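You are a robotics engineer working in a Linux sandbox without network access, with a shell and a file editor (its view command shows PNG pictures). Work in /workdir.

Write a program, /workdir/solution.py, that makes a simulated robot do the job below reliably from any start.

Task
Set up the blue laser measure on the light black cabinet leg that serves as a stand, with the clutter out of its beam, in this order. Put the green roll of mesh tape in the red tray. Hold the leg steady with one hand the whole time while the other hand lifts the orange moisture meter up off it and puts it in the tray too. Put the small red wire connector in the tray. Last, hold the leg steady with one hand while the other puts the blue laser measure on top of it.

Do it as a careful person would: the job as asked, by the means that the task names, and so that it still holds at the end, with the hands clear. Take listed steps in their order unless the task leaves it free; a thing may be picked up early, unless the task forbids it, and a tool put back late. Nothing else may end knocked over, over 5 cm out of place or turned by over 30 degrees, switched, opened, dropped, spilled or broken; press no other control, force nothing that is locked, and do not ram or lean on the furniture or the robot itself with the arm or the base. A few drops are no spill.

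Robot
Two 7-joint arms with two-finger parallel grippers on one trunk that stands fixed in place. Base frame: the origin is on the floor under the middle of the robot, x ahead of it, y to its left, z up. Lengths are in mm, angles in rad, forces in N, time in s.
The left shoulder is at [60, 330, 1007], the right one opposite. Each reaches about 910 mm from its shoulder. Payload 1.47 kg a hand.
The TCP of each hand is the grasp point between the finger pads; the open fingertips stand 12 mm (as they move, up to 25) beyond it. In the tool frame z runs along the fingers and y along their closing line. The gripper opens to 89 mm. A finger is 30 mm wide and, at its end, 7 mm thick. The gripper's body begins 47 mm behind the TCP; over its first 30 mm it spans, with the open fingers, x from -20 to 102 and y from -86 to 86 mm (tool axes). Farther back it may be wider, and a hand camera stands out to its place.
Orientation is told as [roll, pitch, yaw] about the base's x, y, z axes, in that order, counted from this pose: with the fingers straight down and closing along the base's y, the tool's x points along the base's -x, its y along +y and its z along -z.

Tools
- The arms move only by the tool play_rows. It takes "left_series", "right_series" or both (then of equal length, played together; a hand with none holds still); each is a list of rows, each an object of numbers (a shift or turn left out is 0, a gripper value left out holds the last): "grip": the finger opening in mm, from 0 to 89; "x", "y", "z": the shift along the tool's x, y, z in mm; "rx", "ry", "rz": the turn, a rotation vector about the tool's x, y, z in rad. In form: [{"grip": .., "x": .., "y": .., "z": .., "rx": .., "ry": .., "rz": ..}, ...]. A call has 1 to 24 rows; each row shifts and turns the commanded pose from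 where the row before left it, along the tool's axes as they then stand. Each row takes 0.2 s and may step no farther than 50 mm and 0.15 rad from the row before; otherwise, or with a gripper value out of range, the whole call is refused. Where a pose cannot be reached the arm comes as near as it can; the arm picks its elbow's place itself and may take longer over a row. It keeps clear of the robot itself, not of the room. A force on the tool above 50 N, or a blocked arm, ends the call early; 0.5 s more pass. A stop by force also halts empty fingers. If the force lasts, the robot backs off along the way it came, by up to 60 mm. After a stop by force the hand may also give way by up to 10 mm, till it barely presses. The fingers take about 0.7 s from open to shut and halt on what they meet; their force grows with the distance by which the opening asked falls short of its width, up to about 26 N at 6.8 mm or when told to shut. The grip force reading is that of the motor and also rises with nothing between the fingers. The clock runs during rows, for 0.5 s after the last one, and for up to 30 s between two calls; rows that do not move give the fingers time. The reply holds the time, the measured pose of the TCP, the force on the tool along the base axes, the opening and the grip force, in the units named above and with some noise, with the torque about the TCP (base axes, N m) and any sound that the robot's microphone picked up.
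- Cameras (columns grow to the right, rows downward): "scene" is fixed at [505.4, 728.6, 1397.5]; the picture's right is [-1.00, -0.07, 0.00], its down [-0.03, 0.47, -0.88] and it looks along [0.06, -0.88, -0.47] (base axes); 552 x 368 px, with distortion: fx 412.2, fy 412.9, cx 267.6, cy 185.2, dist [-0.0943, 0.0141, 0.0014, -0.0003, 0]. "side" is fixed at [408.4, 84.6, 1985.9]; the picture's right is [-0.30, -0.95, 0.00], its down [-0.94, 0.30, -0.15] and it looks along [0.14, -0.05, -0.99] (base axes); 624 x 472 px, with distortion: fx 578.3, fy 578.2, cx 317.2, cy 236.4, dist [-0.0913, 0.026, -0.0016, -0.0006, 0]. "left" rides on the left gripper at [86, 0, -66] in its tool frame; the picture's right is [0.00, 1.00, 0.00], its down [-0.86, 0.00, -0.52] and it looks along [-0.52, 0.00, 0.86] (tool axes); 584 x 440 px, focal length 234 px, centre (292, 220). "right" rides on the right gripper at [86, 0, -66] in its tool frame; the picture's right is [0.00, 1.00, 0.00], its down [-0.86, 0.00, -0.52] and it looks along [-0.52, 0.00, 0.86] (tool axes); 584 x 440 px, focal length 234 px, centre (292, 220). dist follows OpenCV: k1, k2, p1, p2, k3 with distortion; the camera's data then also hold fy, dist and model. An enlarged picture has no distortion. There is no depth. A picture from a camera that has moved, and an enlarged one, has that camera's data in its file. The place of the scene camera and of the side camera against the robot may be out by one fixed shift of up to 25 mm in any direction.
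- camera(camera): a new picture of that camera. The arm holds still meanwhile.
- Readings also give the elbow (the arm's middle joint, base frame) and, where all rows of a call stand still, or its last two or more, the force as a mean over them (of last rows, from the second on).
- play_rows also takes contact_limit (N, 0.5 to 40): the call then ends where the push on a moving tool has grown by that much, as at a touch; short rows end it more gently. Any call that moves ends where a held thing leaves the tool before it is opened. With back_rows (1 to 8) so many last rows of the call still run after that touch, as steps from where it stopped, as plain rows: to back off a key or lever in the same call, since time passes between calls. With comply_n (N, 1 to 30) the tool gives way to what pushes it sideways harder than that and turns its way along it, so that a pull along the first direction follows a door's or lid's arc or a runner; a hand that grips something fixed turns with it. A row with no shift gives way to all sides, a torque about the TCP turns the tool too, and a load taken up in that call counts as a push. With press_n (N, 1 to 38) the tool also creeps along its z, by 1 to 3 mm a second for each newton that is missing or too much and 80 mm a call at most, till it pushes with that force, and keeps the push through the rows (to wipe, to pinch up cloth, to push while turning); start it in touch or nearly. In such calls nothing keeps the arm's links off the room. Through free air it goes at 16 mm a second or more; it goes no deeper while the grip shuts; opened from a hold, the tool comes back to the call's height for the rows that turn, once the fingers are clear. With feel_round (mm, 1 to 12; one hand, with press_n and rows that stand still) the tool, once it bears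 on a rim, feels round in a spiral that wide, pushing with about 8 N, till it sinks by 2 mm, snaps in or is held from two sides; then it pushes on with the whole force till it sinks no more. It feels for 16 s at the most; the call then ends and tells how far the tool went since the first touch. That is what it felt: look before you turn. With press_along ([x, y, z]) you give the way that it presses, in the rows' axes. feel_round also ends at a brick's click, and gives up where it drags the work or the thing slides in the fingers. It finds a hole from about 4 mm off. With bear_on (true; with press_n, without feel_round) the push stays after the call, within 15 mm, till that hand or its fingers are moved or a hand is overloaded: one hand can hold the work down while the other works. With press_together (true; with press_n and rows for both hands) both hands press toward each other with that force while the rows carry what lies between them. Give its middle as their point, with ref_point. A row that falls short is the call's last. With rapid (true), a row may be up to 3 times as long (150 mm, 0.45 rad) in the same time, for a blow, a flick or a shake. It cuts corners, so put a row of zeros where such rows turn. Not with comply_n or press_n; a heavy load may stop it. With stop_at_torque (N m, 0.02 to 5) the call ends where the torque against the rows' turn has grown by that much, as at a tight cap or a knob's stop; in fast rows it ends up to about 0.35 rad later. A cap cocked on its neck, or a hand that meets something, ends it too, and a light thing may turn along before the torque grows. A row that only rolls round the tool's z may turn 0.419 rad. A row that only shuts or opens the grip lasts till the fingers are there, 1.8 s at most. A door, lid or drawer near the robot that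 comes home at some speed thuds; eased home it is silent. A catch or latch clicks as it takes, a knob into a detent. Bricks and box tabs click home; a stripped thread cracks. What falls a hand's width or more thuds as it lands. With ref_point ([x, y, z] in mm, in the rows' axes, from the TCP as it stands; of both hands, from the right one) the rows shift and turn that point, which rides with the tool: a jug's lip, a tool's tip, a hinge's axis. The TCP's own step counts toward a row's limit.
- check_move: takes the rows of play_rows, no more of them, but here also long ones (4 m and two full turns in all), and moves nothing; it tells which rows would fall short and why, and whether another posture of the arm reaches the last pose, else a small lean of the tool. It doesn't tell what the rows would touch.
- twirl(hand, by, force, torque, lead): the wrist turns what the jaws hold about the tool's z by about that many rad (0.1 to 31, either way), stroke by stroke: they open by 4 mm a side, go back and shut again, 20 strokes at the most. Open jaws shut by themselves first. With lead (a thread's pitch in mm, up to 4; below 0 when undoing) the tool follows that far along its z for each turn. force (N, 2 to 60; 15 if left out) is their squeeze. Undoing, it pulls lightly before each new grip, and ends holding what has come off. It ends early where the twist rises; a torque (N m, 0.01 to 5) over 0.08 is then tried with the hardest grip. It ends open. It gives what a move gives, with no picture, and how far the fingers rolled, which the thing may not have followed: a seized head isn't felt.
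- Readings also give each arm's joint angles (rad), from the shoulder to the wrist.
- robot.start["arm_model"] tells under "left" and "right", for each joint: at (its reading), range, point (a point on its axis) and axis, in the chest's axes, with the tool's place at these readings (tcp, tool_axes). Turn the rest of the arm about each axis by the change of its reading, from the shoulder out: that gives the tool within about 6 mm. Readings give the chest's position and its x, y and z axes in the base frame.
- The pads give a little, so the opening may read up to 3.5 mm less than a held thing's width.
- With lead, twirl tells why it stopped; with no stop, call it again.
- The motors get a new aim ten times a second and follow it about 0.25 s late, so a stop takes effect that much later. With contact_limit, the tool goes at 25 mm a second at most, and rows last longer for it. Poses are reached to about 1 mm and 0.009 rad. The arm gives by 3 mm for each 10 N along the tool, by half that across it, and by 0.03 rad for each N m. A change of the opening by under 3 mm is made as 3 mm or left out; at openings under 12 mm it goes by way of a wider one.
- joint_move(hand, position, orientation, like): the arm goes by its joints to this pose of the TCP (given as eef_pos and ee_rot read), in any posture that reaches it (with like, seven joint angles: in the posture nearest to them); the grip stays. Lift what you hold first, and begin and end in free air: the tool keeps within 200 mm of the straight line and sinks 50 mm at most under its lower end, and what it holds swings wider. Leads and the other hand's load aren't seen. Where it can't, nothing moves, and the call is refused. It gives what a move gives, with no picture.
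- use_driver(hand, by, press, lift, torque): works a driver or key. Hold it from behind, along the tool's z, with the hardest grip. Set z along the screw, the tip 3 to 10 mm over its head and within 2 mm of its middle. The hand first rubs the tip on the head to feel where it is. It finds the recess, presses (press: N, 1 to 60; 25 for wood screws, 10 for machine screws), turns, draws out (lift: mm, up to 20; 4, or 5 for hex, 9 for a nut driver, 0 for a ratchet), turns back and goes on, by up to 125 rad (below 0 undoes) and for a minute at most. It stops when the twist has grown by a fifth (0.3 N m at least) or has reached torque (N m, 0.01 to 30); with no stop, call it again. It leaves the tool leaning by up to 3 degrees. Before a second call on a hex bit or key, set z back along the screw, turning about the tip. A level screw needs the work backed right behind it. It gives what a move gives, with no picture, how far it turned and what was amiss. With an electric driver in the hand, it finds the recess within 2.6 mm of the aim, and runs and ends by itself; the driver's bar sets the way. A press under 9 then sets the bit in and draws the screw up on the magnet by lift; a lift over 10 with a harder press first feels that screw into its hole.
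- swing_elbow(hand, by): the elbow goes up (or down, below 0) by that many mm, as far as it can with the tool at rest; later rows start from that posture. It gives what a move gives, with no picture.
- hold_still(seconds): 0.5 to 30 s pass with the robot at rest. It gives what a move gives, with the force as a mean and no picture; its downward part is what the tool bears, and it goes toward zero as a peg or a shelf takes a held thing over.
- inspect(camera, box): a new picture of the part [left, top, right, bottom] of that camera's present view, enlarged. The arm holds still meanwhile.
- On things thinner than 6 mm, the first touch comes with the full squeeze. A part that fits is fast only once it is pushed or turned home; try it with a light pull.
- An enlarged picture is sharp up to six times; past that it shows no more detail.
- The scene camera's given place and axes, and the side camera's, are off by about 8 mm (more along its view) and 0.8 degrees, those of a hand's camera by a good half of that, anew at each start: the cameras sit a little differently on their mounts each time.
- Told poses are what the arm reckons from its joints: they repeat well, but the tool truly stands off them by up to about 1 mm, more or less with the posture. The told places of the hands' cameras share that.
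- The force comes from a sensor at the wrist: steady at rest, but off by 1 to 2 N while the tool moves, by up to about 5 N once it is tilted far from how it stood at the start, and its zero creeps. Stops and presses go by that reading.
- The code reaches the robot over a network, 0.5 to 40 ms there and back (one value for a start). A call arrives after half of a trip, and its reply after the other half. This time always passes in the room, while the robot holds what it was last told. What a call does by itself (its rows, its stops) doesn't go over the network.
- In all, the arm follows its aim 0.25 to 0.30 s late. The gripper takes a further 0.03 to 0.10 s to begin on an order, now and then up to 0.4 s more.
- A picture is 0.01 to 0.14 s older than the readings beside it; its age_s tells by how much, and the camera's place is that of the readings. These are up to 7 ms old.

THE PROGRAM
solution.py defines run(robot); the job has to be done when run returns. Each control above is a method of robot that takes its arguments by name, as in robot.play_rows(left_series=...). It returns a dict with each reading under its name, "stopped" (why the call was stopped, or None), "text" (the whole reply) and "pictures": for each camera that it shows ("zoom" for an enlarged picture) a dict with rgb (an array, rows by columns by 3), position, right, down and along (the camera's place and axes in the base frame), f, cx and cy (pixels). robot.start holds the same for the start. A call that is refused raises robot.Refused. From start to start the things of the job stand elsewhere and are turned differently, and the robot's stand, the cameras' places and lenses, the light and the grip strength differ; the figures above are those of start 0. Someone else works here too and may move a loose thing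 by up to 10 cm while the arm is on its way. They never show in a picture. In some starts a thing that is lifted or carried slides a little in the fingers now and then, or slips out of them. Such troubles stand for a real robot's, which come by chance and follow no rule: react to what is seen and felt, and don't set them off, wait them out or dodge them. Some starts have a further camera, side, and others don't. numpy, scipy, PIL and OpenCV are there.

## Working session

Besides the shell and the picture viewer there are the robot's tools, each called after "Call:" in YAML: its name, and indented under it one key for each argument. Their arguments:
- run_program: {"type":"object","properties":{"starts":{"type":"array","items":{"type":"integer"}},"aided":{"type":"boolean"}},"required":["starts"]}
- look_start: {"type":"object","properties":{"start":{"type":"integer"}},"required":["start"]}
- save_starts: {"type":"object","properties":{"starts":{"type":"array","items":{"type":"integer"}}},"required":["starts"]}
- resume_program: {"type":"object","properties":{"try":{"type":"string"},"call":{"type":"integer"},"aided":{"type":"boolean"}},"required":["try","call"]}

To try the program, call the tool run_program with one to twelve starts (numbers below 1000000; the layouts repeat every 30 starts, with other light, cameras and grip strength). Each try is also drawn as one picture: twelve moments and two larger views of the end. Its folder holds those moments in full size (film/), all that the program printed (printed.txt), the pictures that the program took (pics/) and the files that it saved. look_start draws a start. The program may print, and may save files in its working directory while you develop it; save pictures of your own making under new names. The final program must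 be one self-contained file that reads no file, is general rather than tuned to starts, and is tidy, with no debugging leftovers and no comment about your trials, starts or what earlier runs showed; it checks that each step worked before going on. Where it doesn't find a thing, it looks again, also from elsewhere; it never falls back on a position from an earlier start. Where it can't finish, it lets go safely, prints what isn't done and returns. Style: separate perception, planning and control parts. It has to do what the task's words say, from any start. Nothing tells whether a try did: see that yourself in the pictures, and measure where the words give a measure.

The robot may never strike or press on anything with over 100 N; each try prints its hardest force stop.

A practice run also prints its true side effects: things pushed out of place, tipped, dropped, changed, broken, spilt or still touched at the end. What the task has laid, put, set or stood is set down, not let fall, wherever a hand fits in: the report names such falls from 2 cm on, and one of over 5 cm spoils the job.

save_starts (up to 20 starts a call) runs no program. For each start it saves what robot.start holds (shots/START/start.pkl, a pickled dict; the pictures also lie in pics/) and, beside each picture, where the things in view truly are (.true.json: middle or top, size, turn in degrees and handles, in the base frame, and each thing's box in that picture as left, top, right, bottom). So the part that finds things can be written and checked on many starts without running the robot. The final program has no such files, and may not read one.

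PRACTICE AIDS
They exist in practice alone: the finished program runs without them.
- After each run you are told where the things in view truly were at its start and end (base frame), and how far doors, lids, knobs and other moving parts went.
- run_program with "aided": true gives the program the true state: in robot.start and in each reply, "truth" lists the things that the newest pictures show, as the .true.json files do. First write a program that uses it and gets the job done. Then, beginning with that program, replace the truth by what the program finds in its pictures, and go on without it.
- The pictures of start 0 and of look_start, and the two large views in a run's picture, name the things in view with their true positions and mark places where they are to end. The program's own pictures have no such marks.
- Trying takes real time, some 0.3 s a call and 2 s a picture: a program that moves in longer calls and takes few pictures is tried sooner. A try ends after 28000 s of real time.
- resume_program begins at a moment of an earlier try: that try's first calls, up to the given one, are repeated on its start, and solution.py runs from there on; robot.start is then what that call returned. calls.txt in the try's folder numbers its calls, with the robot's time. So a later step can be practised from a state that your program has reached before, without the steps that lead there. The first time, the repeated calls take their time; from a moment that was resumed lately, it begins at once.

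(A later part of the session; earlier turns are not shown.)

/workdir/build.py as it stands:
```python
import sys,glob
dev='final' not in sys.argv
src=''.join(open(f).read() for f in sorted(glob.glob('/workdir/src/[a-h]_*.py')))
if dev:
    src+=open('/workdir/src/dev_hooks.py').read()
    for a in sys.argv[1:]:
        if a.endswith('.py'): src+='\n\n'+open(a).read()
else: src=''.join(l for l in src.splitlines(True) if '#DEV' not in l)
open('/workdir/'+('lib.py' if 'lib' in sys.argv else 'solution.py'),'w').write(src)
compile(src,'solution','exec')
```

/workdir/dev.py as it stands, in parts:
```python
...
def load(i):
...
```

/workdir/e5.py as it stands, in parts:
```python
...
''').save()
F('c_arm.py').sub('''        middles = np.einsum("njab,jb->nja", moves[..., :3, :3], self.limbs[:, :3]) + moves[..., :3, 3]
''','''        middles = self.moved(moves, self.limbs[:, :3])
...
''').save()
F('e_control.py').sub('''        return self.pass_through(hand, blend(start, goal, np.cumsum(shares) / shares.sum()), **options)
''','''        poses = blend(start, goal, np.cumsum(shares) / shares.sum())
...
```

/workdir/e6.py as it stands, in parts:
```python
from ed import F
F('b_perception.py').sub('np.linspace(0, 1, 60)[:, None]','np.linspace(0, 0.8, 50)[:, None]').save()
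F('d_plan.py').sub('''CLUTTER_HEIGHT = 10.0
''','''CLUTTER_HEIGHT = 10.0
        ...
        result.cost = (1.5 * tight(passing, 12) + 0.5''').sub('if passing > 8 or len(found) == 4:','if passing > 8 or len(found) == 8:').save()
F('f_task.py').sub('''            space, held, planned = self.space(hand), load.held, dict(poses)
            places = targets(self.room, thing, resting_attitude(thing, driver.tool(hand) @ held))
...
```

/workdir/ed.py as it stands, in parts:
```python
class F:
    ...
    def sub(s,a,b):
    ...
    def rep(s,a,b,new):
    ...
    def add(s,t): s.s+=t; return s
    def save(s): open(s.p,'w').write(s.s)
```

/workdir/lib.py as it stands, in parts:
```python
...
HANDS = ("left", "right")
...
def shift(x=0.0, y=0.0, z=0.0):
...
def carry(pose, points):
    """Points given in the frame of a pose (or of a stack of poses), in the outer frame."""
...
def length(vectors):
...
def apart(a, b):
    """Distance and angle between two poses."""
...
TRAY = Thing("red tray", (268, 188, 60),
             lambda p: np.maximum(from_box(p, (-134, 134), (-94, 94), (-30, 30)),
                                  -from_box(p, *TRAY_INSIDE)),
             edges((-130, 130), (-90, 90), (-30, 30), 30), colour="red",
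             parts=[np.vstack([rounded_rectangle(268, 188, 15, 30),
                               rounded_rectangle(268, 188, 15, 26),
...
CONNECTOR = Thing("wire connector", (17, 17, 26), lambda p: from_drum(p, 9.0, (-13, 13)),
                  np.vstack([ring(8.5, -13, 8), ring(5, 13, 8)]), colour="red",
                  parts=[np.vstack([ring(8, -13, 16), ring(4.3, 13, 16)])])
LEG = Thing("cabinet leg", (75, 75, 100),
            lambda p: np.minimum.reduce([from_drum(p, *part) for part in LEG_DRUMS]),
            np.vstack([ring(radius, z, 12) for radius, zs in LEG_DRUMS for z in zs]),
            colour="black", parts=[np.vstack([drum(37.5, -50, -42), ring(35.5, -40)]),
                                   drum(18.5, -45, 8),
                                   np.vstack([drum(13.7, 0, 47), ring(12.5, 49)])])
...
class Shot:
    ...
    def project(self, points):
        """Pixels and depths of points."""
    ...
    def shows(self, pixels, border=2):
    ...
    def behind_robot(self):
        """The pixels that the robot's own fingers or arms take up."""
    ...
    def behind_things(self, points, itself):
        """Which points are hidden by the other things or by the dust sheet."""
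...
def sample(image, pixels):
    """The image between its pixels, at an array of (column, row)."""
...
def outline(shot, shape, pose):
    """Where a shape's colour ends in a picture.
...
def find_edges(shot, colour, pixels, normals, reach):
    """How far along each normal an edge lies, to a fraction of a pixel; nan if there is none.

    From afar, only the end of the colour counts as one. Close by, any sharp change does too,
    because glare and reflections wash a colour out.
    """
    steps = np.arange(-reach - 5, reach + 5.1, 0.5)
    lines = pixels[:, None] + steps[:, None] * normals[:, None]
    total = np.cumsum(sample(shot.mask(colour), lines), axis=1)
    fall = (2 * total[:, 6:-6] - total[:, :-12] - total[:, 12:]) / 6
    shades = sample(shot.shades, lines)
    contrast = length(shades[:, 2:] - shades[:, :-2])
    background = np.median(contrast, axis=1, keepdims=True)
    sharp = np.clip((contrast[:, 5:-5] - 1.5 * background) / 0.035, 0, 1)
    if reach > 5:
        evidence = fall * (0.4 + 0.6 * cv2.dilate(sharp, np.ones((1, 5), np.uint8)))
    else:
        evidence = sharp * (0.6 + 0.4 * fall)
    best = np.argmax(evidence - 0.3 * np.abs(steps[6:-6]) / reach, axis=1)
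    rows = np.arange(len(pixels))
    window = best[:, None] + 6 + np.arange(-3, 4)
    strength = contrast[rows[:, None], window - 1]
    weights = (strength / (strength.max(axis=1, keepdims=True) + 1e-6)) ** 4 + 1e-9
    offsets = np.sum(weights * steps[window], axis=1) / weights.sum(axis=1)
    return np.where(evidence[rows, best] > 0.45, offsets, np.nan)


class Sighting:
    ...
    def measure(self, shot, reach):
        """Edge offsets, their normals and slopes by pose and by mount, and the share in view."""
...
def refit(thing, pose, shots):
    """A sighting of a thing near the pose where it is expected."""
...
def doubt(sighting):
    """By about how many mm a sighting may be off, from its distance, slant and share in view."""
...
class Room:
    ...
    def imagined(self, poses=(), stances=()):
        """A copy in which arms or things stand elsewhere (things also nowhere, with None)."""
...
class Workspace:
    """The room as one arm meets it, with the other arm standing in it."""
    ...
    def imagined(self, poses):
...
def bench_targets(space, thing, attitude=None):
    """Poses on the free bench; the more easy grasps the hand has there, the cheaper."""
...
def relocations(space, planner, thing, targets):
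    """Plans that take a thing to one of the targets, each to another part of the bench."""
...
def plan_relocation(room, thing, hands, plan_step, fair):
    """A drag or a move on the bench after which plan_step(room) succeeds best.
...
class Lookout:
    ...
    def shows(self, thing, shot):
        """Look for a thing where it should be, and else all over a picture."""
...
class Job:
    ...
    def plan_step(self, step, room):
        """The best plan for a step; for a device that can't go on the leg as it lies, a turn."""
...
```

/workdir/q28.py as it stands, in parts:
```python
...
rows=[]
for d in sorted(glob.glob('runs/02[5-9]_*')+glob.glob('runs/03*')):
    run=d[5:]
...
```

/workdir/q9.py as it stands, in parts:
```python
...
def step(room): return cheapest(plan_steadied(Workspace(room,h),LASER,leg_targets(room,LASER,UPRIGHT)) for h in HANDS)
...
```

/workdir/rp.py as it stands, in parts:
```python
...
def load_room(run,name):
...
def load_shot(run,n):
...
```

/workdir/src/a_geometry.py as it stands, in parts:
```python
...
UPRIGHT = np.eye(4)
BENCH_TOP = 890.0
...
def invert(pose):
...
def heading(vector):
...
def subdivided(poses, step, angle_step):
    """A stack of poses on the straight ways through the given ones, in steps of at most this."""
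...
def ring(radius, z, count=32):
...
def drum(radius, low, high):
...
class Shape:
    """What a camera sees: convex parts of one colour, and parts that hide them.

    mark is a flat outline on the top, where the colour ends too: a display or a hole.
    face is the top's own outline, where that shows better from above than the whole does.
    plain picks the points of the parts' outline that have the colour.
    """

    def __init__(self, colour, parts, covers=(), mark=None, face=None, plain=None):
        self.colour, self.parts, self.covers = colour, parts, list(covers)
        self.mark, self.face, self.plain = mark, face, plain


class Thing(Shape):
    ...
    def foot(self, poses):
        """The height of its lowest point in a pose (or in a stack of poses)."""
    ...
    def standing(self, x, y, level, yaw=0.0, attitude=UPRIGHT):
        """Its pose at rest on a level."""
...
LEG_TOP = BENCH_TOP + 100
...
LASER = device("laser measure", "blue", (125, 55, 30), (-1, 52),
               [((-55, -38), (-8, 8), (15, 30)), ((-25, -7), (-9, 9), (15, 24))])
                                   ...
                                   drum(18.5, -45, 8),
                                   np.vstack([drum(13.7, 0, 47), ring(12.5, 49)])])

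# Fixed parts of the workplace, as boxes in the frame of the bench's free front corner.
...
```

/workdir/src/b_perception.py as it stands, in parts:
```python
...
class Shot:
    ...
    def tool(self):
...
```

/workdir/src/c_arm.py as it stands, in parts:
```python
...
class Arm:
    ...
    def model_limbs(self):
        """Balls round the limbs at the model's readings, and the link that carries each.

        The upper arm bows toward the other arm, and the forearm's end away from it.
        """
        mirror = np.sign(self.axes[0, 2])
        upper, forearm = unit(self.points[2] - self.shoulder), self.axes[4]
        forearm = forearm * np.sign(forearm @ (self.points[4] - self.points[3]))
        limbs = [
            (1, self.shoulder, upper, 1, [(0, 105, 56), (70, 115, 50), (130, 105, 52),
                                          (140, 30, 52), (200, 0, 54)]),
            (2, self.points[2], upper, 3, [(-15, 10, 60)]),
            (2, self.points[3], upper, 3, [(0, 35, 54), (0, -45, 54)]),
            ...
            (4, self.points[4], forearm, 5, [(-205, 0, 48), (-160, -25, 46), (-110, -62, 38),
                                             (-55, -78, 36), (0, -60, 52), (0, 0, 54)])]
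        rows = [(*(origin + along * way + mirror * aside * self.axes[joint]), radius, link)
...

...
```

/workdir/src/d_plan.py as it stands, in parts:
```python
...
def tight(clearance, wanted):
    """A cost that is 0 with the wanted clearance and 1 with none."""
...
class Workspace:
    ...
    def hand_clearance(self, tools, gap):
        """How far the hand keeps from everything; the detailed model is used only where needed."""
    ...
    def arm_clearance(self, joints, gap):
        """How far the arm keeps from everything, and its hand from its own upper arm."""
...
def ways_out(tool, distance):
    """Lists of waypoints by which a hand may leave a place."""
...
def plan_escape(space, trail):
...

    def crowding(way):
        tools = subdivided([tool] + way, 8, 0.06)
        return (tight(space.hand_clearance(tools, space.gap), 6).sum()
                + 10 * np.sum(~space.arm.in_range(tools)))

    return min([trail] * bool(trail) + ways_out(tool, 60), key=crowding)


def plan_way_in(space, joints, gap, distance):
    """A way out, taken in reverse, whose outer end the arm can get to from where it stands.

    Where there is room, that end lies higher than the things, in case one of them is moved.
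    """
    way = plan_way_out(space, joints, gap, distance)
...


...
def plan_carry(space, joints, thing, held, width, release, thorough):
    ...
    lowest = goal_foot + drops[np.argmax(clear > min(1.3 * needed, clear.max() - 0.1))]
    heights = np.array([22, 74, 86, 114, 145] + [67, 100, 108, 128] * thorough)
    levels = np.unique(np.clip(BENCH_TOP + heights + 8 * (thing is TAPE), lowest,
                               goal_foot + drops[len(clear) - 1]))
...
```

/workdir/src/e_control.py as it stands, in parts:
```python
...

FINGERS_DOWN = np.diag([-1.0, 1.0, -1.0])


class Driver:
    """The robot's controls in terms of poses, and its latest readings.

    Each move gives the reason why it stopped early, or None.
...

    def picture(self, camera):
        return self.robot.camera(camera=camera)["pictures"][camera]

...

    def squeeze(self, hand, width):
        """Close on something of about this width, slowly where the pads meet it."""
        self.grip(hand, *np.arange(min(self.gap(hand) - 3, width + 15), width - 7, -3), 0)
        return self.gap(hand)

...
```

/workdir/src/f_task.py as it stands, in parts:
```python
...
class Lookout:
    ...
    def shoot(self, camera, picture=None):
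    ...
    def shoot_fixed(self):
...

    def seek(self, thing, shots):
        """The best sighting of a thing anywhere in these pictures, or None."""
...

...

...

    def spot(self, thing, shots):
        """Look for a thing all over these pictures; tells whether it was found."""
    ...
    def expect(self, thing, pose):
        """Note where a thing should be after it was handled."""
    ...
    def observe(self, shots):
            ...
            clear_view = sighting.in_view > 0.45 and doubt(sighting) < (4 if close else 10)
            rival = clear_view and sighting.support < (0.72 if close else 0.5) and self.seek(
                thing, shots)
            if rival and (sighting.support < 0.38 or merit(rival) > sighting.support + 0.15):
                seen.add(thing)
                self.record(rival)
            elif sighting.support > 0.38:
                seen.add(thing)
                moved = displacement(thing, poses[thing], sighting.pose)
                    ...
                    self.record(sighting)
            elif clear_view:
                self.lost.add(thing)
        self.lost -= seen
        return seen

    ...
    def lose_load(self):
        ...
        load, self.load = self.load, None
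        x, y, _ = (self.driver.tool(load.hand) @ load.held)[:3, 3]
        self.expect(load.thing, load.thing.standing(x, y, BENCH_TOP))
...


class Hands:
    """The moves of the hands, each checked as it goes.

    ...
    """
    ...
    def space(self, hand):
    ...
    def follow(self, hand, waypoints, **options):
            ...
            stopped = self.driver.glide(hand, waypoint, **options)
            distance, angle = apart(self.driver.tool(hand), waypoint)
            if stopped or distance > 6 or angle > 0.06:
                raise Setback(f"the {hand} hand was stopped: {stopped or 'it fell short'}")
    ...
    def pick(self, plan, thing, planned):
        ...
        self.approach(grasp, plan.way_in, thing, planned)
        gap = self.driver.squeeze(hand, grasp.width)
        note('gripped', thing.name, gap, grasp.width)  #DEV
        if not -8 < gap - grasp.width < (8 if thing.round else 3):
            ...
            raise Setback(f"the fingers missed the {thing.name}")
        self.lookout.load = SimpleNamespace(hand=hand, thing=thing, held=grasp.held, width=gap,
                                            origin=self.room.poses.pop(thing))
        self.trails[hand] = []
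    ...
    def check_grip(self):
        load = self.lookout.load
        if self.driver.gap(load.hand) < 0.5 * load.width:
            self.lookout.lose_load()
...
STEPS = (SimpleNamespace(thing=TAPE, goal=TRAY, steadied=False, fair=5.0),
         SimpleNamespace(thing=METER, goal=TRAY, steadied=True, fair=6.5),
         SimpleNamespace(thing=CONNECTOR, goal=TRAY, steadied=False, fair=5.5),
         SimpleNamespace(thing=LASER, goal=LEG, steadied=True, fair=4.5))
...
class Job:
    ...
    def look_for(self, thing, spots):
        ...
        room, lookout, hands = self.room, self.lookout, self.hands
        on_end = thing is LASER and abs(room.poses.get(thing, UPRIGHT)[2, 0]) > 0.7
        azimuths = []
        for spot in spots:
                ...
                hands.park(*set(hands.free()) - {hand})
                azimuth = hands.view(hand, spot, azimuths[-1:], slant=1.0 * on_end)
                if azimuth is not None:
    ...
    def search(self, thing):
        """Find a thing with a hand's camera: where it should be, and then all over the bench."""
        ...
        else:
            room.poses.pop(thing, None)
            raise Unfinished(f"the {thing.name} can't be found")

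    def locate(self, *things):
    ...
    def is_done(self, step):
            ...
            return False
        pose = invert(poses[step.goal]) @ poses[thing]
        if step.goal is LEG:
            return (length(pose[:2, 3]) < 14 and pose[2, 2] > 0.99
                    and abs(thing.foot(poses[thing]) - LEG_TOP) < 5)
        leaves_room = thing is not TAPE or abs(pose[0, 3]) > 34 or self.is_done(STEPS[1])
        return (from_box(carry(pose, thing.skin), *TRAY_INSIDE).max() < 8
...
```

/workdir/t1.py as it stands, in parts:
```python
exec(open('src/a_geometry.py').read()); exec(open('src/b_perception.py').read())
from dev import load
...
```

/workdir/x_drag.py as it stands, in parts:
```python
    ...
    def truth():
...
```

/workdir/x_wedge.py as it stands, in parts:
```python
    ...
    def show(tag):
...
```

```bash
cd /workdir && cat > q29.py <<'E'
from rp import *
import glob, random, inspect
src=inspect.getsource(lib.find_edges)
variants={'old':src,
 'soft':src.replace('evidence = sharp * (0.6 + 0.4 * fall)','evidence = np.maximum(sharp * (0.6 + 0.4 * fall), fall * (0.35 + 0.65 * sharp))'),
 'soft2':src.replace('evidence = sharp * (0.6 + 0.4 * fall)','evidence = np.maximum(sharp * (0.6 + 0.4 * fall), fall * (0.42 + 0.58 * sharp))'),
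 'log':src.replace('/ 0.035, 0, 1)','/ (0.035 * np.clip(length(shades[:, 6:-6]) / 0.9, 0.5, 1)), 0, 1)')}
variants['both']=variants['log'].replace('evidence = sharp * (0.6 + 0.4 * fall)','evidence = np.maximum(sharp * (0.6 + 0.4 * fall), fall * (0.35 + 0.65 * sharp))')
fs={}
for k,v in variants.items():
    exec(v,lib.__dict__); fs[k]=lib.find_edges
random.seed(1); rng=np.random.default_rng(0)
files=[f for d in glob.glob('runs/029*')+glob.glob('runs/03*') for f in glob.glob(d+'/s0[1-9]*.pkl')]
random.shuffle(files)
res=[]
part=int(sys.argv[1])
for f in files[part:900:2]:
    run=f.split('/')[1]; s=load_shot(run,int(f[-7:-4]))
    if s.camera not in HANDS: continue
    D=pickle.load(open(f,'rb'))
    for t,p in s.things.items():
        tp=s.truth.get(t)
        if tp is None or t.name==D['load'] or (t is CONNECTOR and p[2,3]>905): continue
        if t is TRAY: tp=tp.copy(); tp[2,3]=920
        if apart(tp,p)[0]>8: continue
        a=rng.uniform(0,6.28); wrong=shift(*(rng.uniform(25,70)*np.array([np.cos(a),np.sin(a)])))@p
        row=[]
        for k in fs:
            lib.find_edges=fs[k]
            g=refit(t,p,[s])
            if g.in_view<0.45 or doubt(g)>4: row=None; break
            w=refit(t,wrong,[s])
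            row.append((g.support,length((g.pose-tp)[:2,3]),w.support if length((w.pose-tp)[:2,3])>12 and w.in_view>0.3 else np.nan))
        if row: res.append((t.name,f,row))
pickle.dump((list(fs),res),open(f'v/q29_{part}.pkl','wb'))
E
python build.py lib; (python q29.py 0 & sleep 2; python q29.py 1; wait); cat > q30.py <<'E'
import pickle, numpy as np
ks,r=pickle.load(open('v/q29_0.pkl','rb')); r+=pickle.load(open('v/q29_1.pkl','rb'))[1]
for name in sorted({x[0] for x in r}):
    a=np.array([x[2] for x in r if x[0]==name]); print(name,len(a))
    for i,k in enumerate(ks):
        w=a[:,i,2][np.isfinite(a[:,i,2])]
        print('   %6s sup mean %.2f <.38: %.3f <.5: %.3f | err mean %.2f p95 %.2f | wrong mean %.2f >.38: %.3f >.5 %.3f'%(k,a[:,i,0].mean(),(a[:,i,0]<.38).mean(),(a[:,i,0]<.5).mean(),a[:,i,1].mean(),np.percentile(a[:,i,1],95),w.mean(),(w>.38).mean(),(w>.5).mean()))
E
python q30.py
```

```text
cabinet leg 248
      old sup mean 0.77 <.38: 0.024 <.5: 0.065 | err mean 1.71 p95 4.27 | wrong mean 0.05 >.38: 0.000 >.5 0.000
     soft sup mean 0.77 <.38: 0.024 <.5: 0.060 | err mean 1.71 p95 4.29 | wrong mean 0.05 >.38: 0.000 >.5 0.000
    soft2 sup mean 0.78 <.38: 0.024 <.5: 0.060 | err mean 1.71 p95 4.29 | wrong mean 0.05 >.38: 0.000 >.5 0.000
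      log sup mean 0.78 <.38: 0.024 <.5: 0.056 | err mean 1.71 p95 4.26 | wrong mean 0.06 >.38: 0.000 >.5 0.000
     both sup mean 0.78 <.38: 0.020 <.5: 0.052 | err mean 1.72 p95 4.27 | wrong mean 0.06 >.38: 0.000 >.5 0.000
laser measure 235
      old sup mean 0.83 <.38: 0.055 <.5: 0.072 | err mean 1.37 p95 3.27 | wrong mean 0.05 >.38: 0.000 >.5 0.000
     soft sup mean 0.83 <.38: 0.055 <.5: 0.072 | err mean 1.37 p95 3.27 | wrong mean 0.05 >.38: 0.000 >.5 0.000
    soft2 sup mean 0.83 <.38: 0.055 <.5: 0.072 | err mean 1.37 p95 3.27 | wrong mean 0.05 >.38: 0.000 >.5 0.000
      log sup mean 0.83 <.38: 0.055 <.5: 0.072 | err mean 1.37 p95 3.27 | wrong mean 0.05 >.38: 0.000 >.5 0.000
     both sup mean 0.84 <.38: 0.055 <.5: 0.072 | err mean 1.37 p95 3.27 | wrong mean 0.05 >.38: 0.000 >.5 0.000
mesh tape 181
      old sup mean 0.90 <.38: 0.000 <.5: 0.000 | err mean 0.89 p95 1.77 | wrong mean 0.05 >.38: 0.006 >.5 0.000
     soft sup mean 0.90 <.38: 0.000 <.5: 0.000 | err mean 0.89 p95 1.77 | wrong mean 0.05 >.38: 0.006 >.5 0.000
    soft2 sup mean 0.90 <.38: 0.000 <.5: 0.000 | err mean 0.89 p95 1.77 | wrong mean 0.05 >.38: 0.006 >.5 0.000
      log sup mean 0.90 <.38: 0.000 <.5: 0.000 | err mean 0.89 p95 1.77 | wrong mean 0.06 >.38: 0.006 >.5 0.000
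     both sup mean 0.90 <.38: 0.000 <.5: 0.000 | err mean 0.89 p95 1.77 | wrong mean 0.06 >.38: 0.006 >.5 0.000
moisture meter 193
      old sup mean 0.89 <.38: 0.041 <.5: 0.047 | err mean 1.14 p95 2.73 | wrong mean 0.08 >.38: 0.006 >.5 0.000
     soft sup mean 0.90 <.38: 0.041 <.5: 0.047 | err mean 1.14 p95 2.68 | wrong mean 0.09 >.38: 0.006 >.5 0.000
    soft2 sup mean 0.90 <.38: 0.036 <.5: 0.047 | err mean 1.14 p95 2.65 | wrong mean 0.09 >.38: 0.006 >.5 0.000
      log sup mean 0.89 <.38: 0.041 <.5: 0.047 | err mean 1.14 p95 2.65 | wrong mean 0.09 >.38: 0.006 >.5 0.000
     both sup mean 0.90 <.38: 0.041 <.5: 0.047 | err mean 1.14 p95 2.72 | wrong mean 0.09 >.38: 0.006 >.5 0.000
red tray 109
      old sup mean 0.86 <.38: 0.009 <.5: 0.028 | err mean 1.55 p95 4.39 | wrong mean 0.09 >.38: 0.029 >.5 0.019
     soft sup mean 0.88 <.38: 0.009 <.5: 0.009 | err mean 1.56 p95 4.46 | wrong mean 0.09 >.38: 0.029 >.5 0.019
    soft2 sup mean 0.88 <.38: 0.009 <.5: 0.009 | err mean 1.57 p95 4.47 | wrong mean 0.09 >.38: 0.029 >.5 0.019
      log sup mean 0.86 <.38: 0.009 <.5: 0.028 | err mean 1.55 p95 4.41 | wrong mean 0.09 >.38: 0.029 >.5 0.019
     both sup mean 0.88 <.38: 0.009 <.5: 0.009 | err mean 1.56 p95 4.46 | wrong mean 0.09 >.38: 0.029 >.5 0.019
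wire connector 156
      old sup mean 0.71 <.38: 0.032 <.5: 0.103 | err mean 1.22 p95 3.53 | wrong mean 0.02 >.38: 0.000 >.5 0.000
     soft sup mean 0.74 <.38: 0.019 <.5: 0.064 | err mean 1.22 p95 3.55 | wrong mean 0.02 >.38: 0.000 >.5 0.000
    soft2 sup mean 0.75 <.38: 0.013 <.5: 0.051 | err mean 1.22 p95 3.55 | wrong mean 0.02 >.38: 0.000 >.5 0.000
      log sup mean 0.72 <.38: 0.032 <.5: 0.096 | err mean 1.22 p95 3.51 | wrong mean 0.02 >.38: 0.000 >.5 0.000
     both sup mean 0.75 <.38: 0.026 <.5: 0.058 | err mean 1.23 p95 3.53 | wrong mean 0.02 >.38: 0.000 >.5 0.000
```

```bash
cd /workdir && cat > q31.py <<'E'
from rp import *
ks,r=pickle.load(open('v/q29_0.pkl','rb')); r+=pickle.load(open('v/q29_1.pkl','rb'))[1]
for x in r:
    if x[2][0][0]<.38: print(x[0],x[1],'%.2f %.2f'%(x[2][0][0],x[2][2][0]))
w=np.array([x[2][2][2] for x in r]); w=w[np.isfinite(w)]
print([(t,round((w>t).mean(),3)) for t in (.15,.2,.25,.3,.38)])
ims=[]
cases=[('031_start110',23)]+[(x[1].split('/')[1],int(x[1][-7:-4])) for x in r if x[0]=='cabinet leg' and x[2][0][0]<.38][:5]
for run,n in cases:
    s=load_shot(run,n); g=refit(LEG,s.things[LEG],[s]); k=3
    im=cv2.resize((s.rgb**0.6*255).astype(np.uint8),None,fx=k,fy=k,interpolation=cv2.INTER_CUBIC)
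    pts,nr,_=outline(s,LEG,g.pose); pts=carry(g.pose,pts); px,_=s.project(pts)
    seen=s.shows(px)&(sample(s.behind_robot(),px)<.5); seen[seen]=~s.behind_things(pts[seen],LEG)
    off=g.measure(s,3)[0]
    for p,o in zip(px[seen],off): cv2.circle(im,tuple(int(v) for v in (p+.5)*k),2,(0,255,0) if abs(o)<1.6 else (255,0,0) if np.isfinite(o) else (0,0,255),-1)
    c=(px[seen].mean(0)*k).astype(int); x0=max(c[0]-250,0); y0=max(c[1]-250,0)
    ims.append(cv2.resize(im[y0:y0+500,x0:x0+500],(450,450)))
cv2.imwrite('v/show.png',np.vstack([np.hstack(ims[:3]),np.hstack(ims[3:6])])[...,::-1])
E
python q31.py
```

```text
laser measure runs/030_start76/s057.pkl 0.14 0.14
laser measure runs/029_start66/s050.pkl 0.36 0.36
laser measure runs/029_start71/s045.pkl 0.23 0.23
moisture meter runs/031_start113/s010.pkl 0.22 0.22
moisture meter runs/031_start115/s010.pkl 0.27 0.25
wire connector runs/030_start78/s036.pkl 0.37 0.43
cabinet leg runs/029_start66/s023.pkl 0.35 0.37
moisture meter runs/029_start66/s010.pkl 0.23 0.24
laser measure runs/031_start108/s091.pkl 0.05 0.05
wire connector runs/031_start104/s021.pkl 0.38 0.47
cabinet leg runs/030_start76/s042.pkl 0.34 0.34
laser measure runs/029_start71/s042.pkl 0.16 0.16
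laser measure runs/029_start73/s044.pkl 0.30 0.30
laser measure runs/029_start66/s056.pkl 0.26 0.26
laser measure runs/031_start74/s045.pkl 0.18 0.18
wire connector runs/031_start104/s031.pkl 0.25 0.56
moisture meter runs/029_start65/s010.pkl 0.35 0.38
red tray runs/029_start72/s010.pkl 0.13 0.13
moisture meter runs/029_start72/s010.pkl 0.04 0.06
laser measure runs/029_start72/s010.pkl 0.05 0.05
moisture meter runs/031_start118/s010.pkl 0.25 0.25
wire connector runs/030_start82/s026.pkl 0.28 0.30
laser measure runs/031_start112/s043.pkl 0.27 0.27
laser measure runs/030_start82/s048.pkl 0.27 0.27
cabinet leg runs/031_start88/s035.pkl 0.16 0.16
wire connector runs/031_start83/s040.pkl 0.10 0.21
moisture meter runs/031_start83/s010.pkl 0.16 0.16
cabinet leg runs/031_start83/s010.pkl 0.26 0.27
moisture meter runs/030_start76/s010.pkl 0.20 0.19
laser measure runs/029_start69/s042.pkl 0.07 0.08
laser measure runs/030_start82/s061.pkl 0.05 0.06
cabinet leg runs/030_start78/s010.pkl 0.09 0.09
cabinet leg runs/031_start120/s034.pkl 0.16 0.22
[(0.15, np.float64(0.075)), (0.2, np.float64(0.029)), (0.25, np.float64(0.02)), (0.3, np.float64(0.011)), (0.38, np.float64(0.005))]
```

View /workdir/v/show.png

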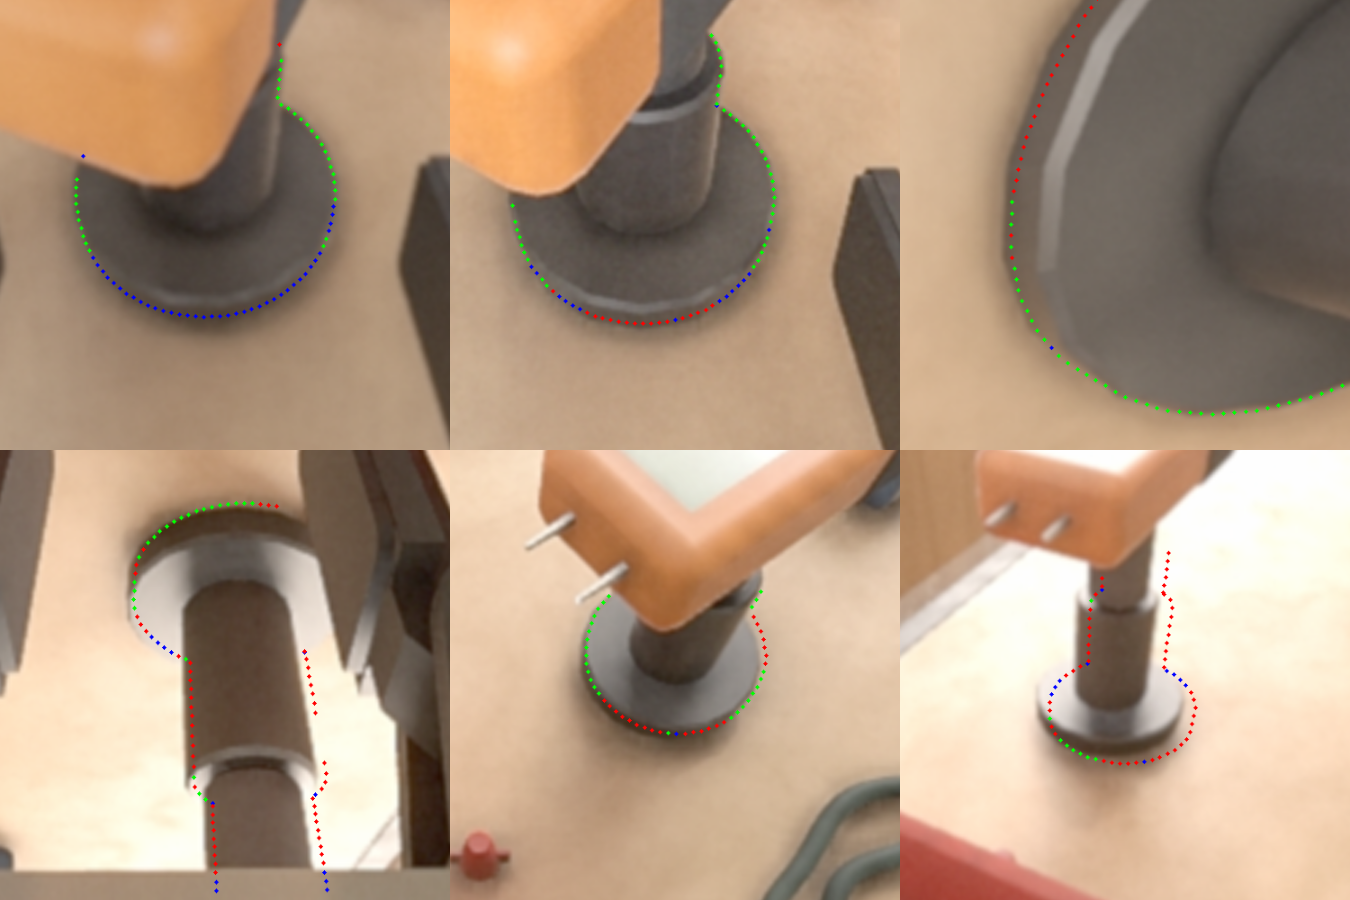

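```bash
cd /workdir && cat > q32.py <<'E'
from rp import *
import glob, random, inspect
src=inspect.getsource(lib.find_edges)
exec(src.replace('evidence = sharp * (0.6 + 0.4 * fall)','evidence = np.maximum(sharp * (0.6 + 0.4 * fall), fall * (0.42 + 0.58 * sharp))'),lib.__dict__)
random.seed(1); rng=np.random.default_rng(0)
files=[f for d in glob.glob('runs/029*')+glob.glob('runs/03*') for f in glob.glob(d+'/s0[1-9]*.pkl') if not f.endswith('s010.pkl')]
random.shuffle(files); res=[]; part=int(sys.argv[1])
vs={'all':None,'norim':lambda p:p[:,2]>-49.5}
for f in files[part:2000:2]:
    run=f.split('/')[1]; s=load_shot(run,int(f[-7:-4])); t=LEG
    if s.camera not in HANDS or t not in s.things or s.truth.get(t) is None: continue
    p,tp=s.things[t],s.truth[t]
    if apart(tp,p)[0]>8: continue
    a=rng.uniform(0,6.28); wrong=shift(*(rng.uniform(25,70)*np.array([np.cos(a),np.sin(a)])))@p
    a=rng.uniform(0,6.28); p=shift(3*np.cos(a),3*np.sin(a))@tp
    row=[]
    for k,v in vs.items():
        LEG.plain=v; g=refit(t,p,[s])
        if k=='all' and (g.in_view<0.45 or doubt(g)>4): row=None; break
        w=refit(t,wrong,[s])
        row.append((g.support,length((g.pose-tp)[:2,3]),w.support if length((w.pose-tp)[:2,3])>12 and w.in_view>0.3 else np.nan))
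    if row: res.append((t.name,f,row))
pickle.dump((list(vs),res),open(f'v/q29_{part}.pkl','wb'))
E
(python q32.py 0 & sleep 2; python q32.py 1; wait); python q30.py
```

```text
cabinet leg 531
      all sup mean 0.76 <.38: 0.032 <.5: 0.081 | err mean 1.62 p95 3.93 | wrong mean 0.05 >.38: 0.002 >.5 0.000
    norim sup mean 0.83 <.38: 0.043 <.5: 0.079 | err mean 1.64 p95 3.55 | wrong mean 0.07 >.38: 0.002 >.5 0.000
```

```bash
cd /workdir && cat ed.py && cat > e7.py <<'E'
from ed import F
F('a_geometry.py').sub('''                                   np.vstack([drum(13.7, 0, 47), ring(12.5, 49)])])
''','''                                   np.vstack([drum(13.7, 0, 47), ring(12.5, 49)])],
            plain=lambda p: p[:, 2] > -49.5)
''').sub("plain picks the points of the parts' outline that have the colour.","plain picks the points of the parts' outline that have the colour and are clear of shadow.").save()
F('b_perception.py').sub("evidence = sharp * (0.6 + 0.4 * fall)","evidence = np.maximum(sharp * (0.6 + 0.4 * fall), fall * (0.42 + 0.58 * sharp))").save()
F('c_arm.py').sub("(-55, -78, 36), (0, -60, 52), (0, 0, 54)])]","(-55, -78, 36), (0, 22, 54), (0, -60, 52),\n                                             (0, 0, 54)])]").save()
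F('e_control.py').sub('''FINGERS_DOWN = np.diag([-1.0, 1.0, -1.0])
''','''FINGERS_DOWN = np.diag([-1.0, 1.0, -1.0])

# The fingers aim this far short of a thing's width: the full force, but if the thing slips
# out they stay wider than its keys.
BITE = 14.0
''').sub("width - 7, -3), 0)","width - 7, -3),\n                  width - BITE)").sub('''    def picture(self, camera):''','''    def is_leaning(self, hand):
        return re.search(f"the {hand} [a-z ]+ leant on", self.readings["text"]) is not None

    def picture(self, camera):''').save()
F('d_plan.py').rep('''    def crowding(way):''','''def plan_way_in''','''    def crowding(way):
        tools = subdivided([tool] + way, 8, 0.06)
        path = space.arm.follow(space.joints, tools)
        if path is None:
            return np.inf
        return np.sum(tight(space.hand_clearance(tools, space.gap), 6)
                      + 10 * tight(space.arm_clearance(path, space.gap), 4))

    return min([trail] * bool(trail) + ways_out(tool, 60) + ways_out(tool, 30), key=crowding)


''').sub('''    heights = np.array([22, 74, 86, 114, 145] + [67, 100, 108, 128] * thorough)
''','''    # The fingers pass above the switch of a device, should it fall out from between them.
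    heights = np.array([22 if thing.round else 44, 74, 86, 114, 145]
                       + [22, 67, 100, 108, 128] * thorough)
''').save()
F('f_task.py').sub('''            rival = clear_view and sighting.support < (0.72 if close else 0.5) and self.seek(
                thing, shots)
            if rival and''','''            rival = clear_view and sighting.support < (0.72 if close else 0.5) and self.seek(
                thing, shots)
            if rival and thing not in self.fallen and thing is CONNECTOR and apart(
                    rival.pose, poses[thing])[0] < 10 and abs(poses[thing][2, 2]) > 0.9:
                seen.add(thing)
                self.doubts[thing] = doubt(rival)
            elif rival and''').sub('''            elif clear_view:
                self.lost.add(thing)
        self.lost -= seen
''','''            elif clear_view and sighting.support < 0.22:
                self.lost.add(thing)
        self.lost -= seen | {LEG for thing in seen if self.is_on_leg(thing)}
''').sub('''    def seek(self, thing, shots):''','''    def is_on_leg(self, thing):
        poses = self.room.poses
        return (LEG in poses and length((poses[thing] - poses[LEG])[:2, 3]) < 14
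                and poses[thing][2, 2] > 0.99 and abs(thing.foot(poses[thing]) - LEG_TOP) < 5)

    def seek(self, thing, shots):''').sub('''        pose = invert(poses[step.goal]) @ poses[thing]
        if step.goal is LEG:
            return (length(pose[:2, 3]) < 14 and pose[2, 2] > 0.99
                    and abs(thing.foot(poses[thing]) - LEG_TOP) < 5)
''','''        if step.goal is LEG:
            return self.lookout.is_on_leg(thing)
        pose = invert(poses[TRAY]) @ poses[thing]
''').rep('''        x, y, _ = (self.driver.tool(load.hand) @ load.held)[:3, 3]''','''class Hands''','''        thing, pose = load.thing, self.driver.tool(load.hand) @ load.held
        self.expect(thing, thing.standing(*pose[:2, 3], BENCH_TOP, heading(pose[:, 0])))
        self.fallen.add(thing)
        self.spot(thing, [self.shoot(load.hand)])
        self.lost.add(thing)


''').sub('''            distance, angle = apart(self.driver.tool(hand), waypoint)
''','''            stopped = stopped or self.driver.is_leaning(hand) and "its arm touched something"
            distance, angle = apart(self.driver.tool(hand), waypoint)
''').sub("held=grasp.held, width=gap,\n                                            origin=self.room.poses.pop(thing))","held=grasp.held,\n                                            width=grasp.width, origin=self.room.poses.pop(thing))"
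).sub("< 0.5 * load.width:","< load.width - BITE + 3:").sub('''        on_end = thing is LASER and abs(room.poses.get(thing, UPRIGHT)[2, 0]) > 0.7
''','''        tall = thing is LEG or thing is LASER and abs(room.poses.get(thing, UPRIGHT)[2, 0]) > 0.7
''').sub("slant=1.0 * on_end","slant=1.0 * tall").sub('''        else:
            room.poses.pop(thing, None)
''','''        elif not lookout.spot(thing, lookout.shoot_fixed()):
            room.poses.pop(thing, None)
''').save()
E
python e7.py; sed -n 1,30p src/a_geometry.py; cat q25.py
```

```text
class F:
    def __init__(s,p): s.p='/workdir/src/'+p; s.s=open(s.p).read()
    def sub(s,a,b):
        assert a in s.s, a[:70]
        s.s=s.s.replace(a,b); return s
    def rep(s,a,b,new):
        i=s.s.index(a); j=s.s.index(b,i) if b else len(s.s)
        s.s=s.s[:i]+new+s.s[j:]; return s
    def add(s,t): s.s+=t; return s
    def save(s): open(s.p,'w').write(s.s)
"""Clear a bench into the tray and set the laser measure on the cabinet leg.

The file has five parts: geometry, perception, planning, control and the task.
Lengths are in mm and angles in rad; a pose is a 4 x 4 matrix in the base frame.
"""
import contextlib
import copy
import functools
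import itertools
from collections import Counter
from types import SimpleNamespace

import cv2
import numpy as np
from scipy.sparse.csgraph import dijkstra
from scipy.spatial import cKDTree
from scipy.spatial.distance import cdist
from scipy.spatial.transform import Rotation

# ======================================================================================
# Geometry: poses, and the shapes of the hand and of the things
# ======================================================================================

HANDS = ("left", "right")
UP = np.array([0.0, 0.0, 1.0])
UPRIGHT = np.eye(4)
BENCH_TOP = 890.0


def other(hand):
"""replay the first plan of each step of runs: q25.py RUN..."""
from rp import *
import re
class FakeJob(Job):
    def __init__(s,room):
        s.room=room; s.hands=SimpleNamespace(hold=None,free=lambda:list(HANDS)); s.tape_ends=(-1,1)
for run in sys.argv[1:]:
    tr=open(f'runs/{run}/trace.txt').read(); out=[]
    for step in STEPS:
        m=re.search(r'===== %s.*?PLAN (\d+) (.*?)\n'%step.thing.name,tr,re.S)
        if not m: continue
        room=load_room(run,'p%02d'%int(m.group(1))); job=FakeJob(room); t0=time.time()
        p=job.plan_step(step,room.wary()); w='w' if p else 'n'
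        p=p or job.plan_step(step,room)
        out.append('%s>%s %.0fs'%(m.group(2)[:5],p and '%s%s %.1f'%(w,p.grasp.hand[0],p.cost),time.time()-t0))
    print(run,' | '.join(out),flush=True)
```

```bash
cd /workdir && cat > e8.py <<'E'
from ed import F
F('a_geometry.py').sub("import itertools\n","import itertools\nimport re\n").save()
F('e_control.py').sub('''
# The fingers aim this far short of a thing's width: the full force, but if the thing slips
# out they stay wider than its keys.
BITE = 14.0
''','').sub("width - 7, -3),\n                  width - BITE)","width - 7, -3), aim)").sub('''    def squeeze(self, hand, width):
        """Close on something of about this width, slowly where the pads meet it."""''','''    def squeeze(self, hand, width, aim=0.0):
        """Close toward an opening on something of about this width, slowly where they meet."""''').save()
F('f_task.py').sub("held=grasp.held,\n                                            width=grasp.width, origin=self.room.poses.pop(thing))","held=grasp.held, width=gap,\n                                            aim=aim, origin=self.room.poses.pop(thing))"
).sub("< load.width - BITE + 3:","< (load.width + load.aim) / 2:").sub('''        gap = self.driver.squeeze(hand, grasp.width)
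''','''        # On a device this is the full force, yet the fingers can't shut on its keys if it slips.
        aim = 0 if thing.round else grasp.width - 14
        gap = self.driver.squeeze(hand, grasp.width, aim)
''').save()
E
python e8.py; cat > q33.py <<'E'
from rp import *
class FakeJob(Job):
    def __init__(s,room):
        s.room=room; s.hands=SimpleNamespace(hold=None,free=lambda:list(HANDS)); s.tape_ends=(-1,1)
room=load_room('031_start108','p04'); job=FakeJob(room); step=STEPS[3]
for name,(h,b) in {'wary':(8,6),'head':(8,0),'berth':(0,6),'plain':(0,0)}.items():
    r=room.imagined(); r.headroom,r.berth=h,b; t0=time.time()
    d=plan_relocation(r,LASER,list(HANDS),functools.partial(job.plan_step,step),step.fair)
    print(name,d and (hasattr(d,'touch'),d.cost,d.target[:3,3],d.then and d.then.cost),time.time()-t0,flush=True)
E
python q33.py
```

```text
wary (True, np.float64(21.64028304907103), array([579.7, 726.6, 905. ]), None) 29.615325450897217
head (False, np.float64(8.554410879180775), array([699.7, 276.6, 905. ]), np.float64(5.6874085327542385)) 34.6809778213501
berth (True, np.float64(21.64028304907103), array([579.7, 726.6, 905. ]), None) 31.050816774368286
plain (False, np.float64(8.394707582451359), array([699.7, 276.6, 905. ]), np.float64(5.6874085327542385)) 38.65295052528381
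```

```bash
cd /workdir && cat > q34.py <<'E'
from rp import *
class FakeJob(Job):
    def __init__(s,room):
        s.room=room; s.hands=SimpleNamespace(hold=None,free=lambda:list(HANDS)); s.tape_ends=(-1,1)
room=load_room('031_start108','p04'); job=FakeJob(room); step=STEPS[3]
for name,(h,b) in {'wary':(8,6),'head':(8,0)}.items():
    r=room.imagined(); r.headroom,r.berth=h,b
    for worker in HANDS:
        targets=bench_targets(Workspace(r,worker),LASER)
        for pl in (plan_drag,plan_alone):
            for p in itertools.islice(relocations(Workspace(r,'left'),pl,LASER,targets),7):
                t=job.plan_step(step,r.imagined({LASER:p.target}))
                print(name,worker,pl.__name__,p.target[:2,3],'%.0f'%np.degrees(heading(p.target[:,0])),'%.1f'%p.cost,t and '%.1f'%t.cost,flush=True)
E
python q34.py
```

```text
wary left plan_drag [579.7 726.6] 65 1.6 None
wary left plan_drag [519.7 666.6] 65 1.9 None
wary left plan_drag [519.7 786.6] 65 2.1 None
wary left plan_drag [459.7 726.6] 65 2.3 None
wary left plan_drag [669.7 726.6] 65 2.4 None
wary left plan_drag [609.7 816.6] 65 2.5 None
wary left plan_drag [399.7 666.6] 65 2.6 None
wary left plan_alone [549.7 696.6] 125 1.9 None
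wary left plan_alone [489.7 696.6] -35 2.3 None
wary left plan_alone [489.7 636.6] 125 2.3 None
wary left plan_alone [489.7 756.6] 125 2.4 None
wary left plan_alone [609.7 696.6] 5 2.4 None
wary left plan_alone [549.7 756.6] 85 2.5 None
wary left plan_alone [429.7 696.6] 125 2.6 None
wary right plan_alone [639.7 276.6] 65 1.8 None
wary right plan_alone [489.7 426.6] 65 1.9 None
head left plan_drag [579.7 726.6] 65 1.6 None
head left plan_drag [519.7 666.6] 65 1.9 None
head left plan_drag [519.7 786.6] 65 2.1 None
head left plan_drag [459.7 726.6] 65 2.3 None
head left plan_drag [669.7 726.6] 65 2.4 None
head left plan_drag [609.7 816.6] 65 2.5 None
head left plan_drag [399.7 666.6] 65 2.6 None
head left plan_alone [549.7 696.6] 125 1.9 None
head left plan_alone [489.7 696.6] -35 2.3 None
head left plan_alone [489.7 636.6] 105 2.3 None
head left plan_alone [489.7 756.6] 125 2.4 None
head left plan_alone [609.7 696.6] 5 2.4 None
head left plan_alone [549.7 756.6] 85 2.5 None
head left plan_alone [429.7 696.6] 125 2.6 None
head right plan_alone [639.7 276.6] 65 2.2 None
head right plan_alone [459.7 426.6] 45 2.6 None
head right plan_alone [339.7 426.6] 85 2.7 None
head right plan_alone [699.7 276.6] 25 2.9 5.7
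head right plan_alone [519.7 426.6] 85 3.2 None
head right plan_alone [339.7 486.6] -95 3.4 None
```

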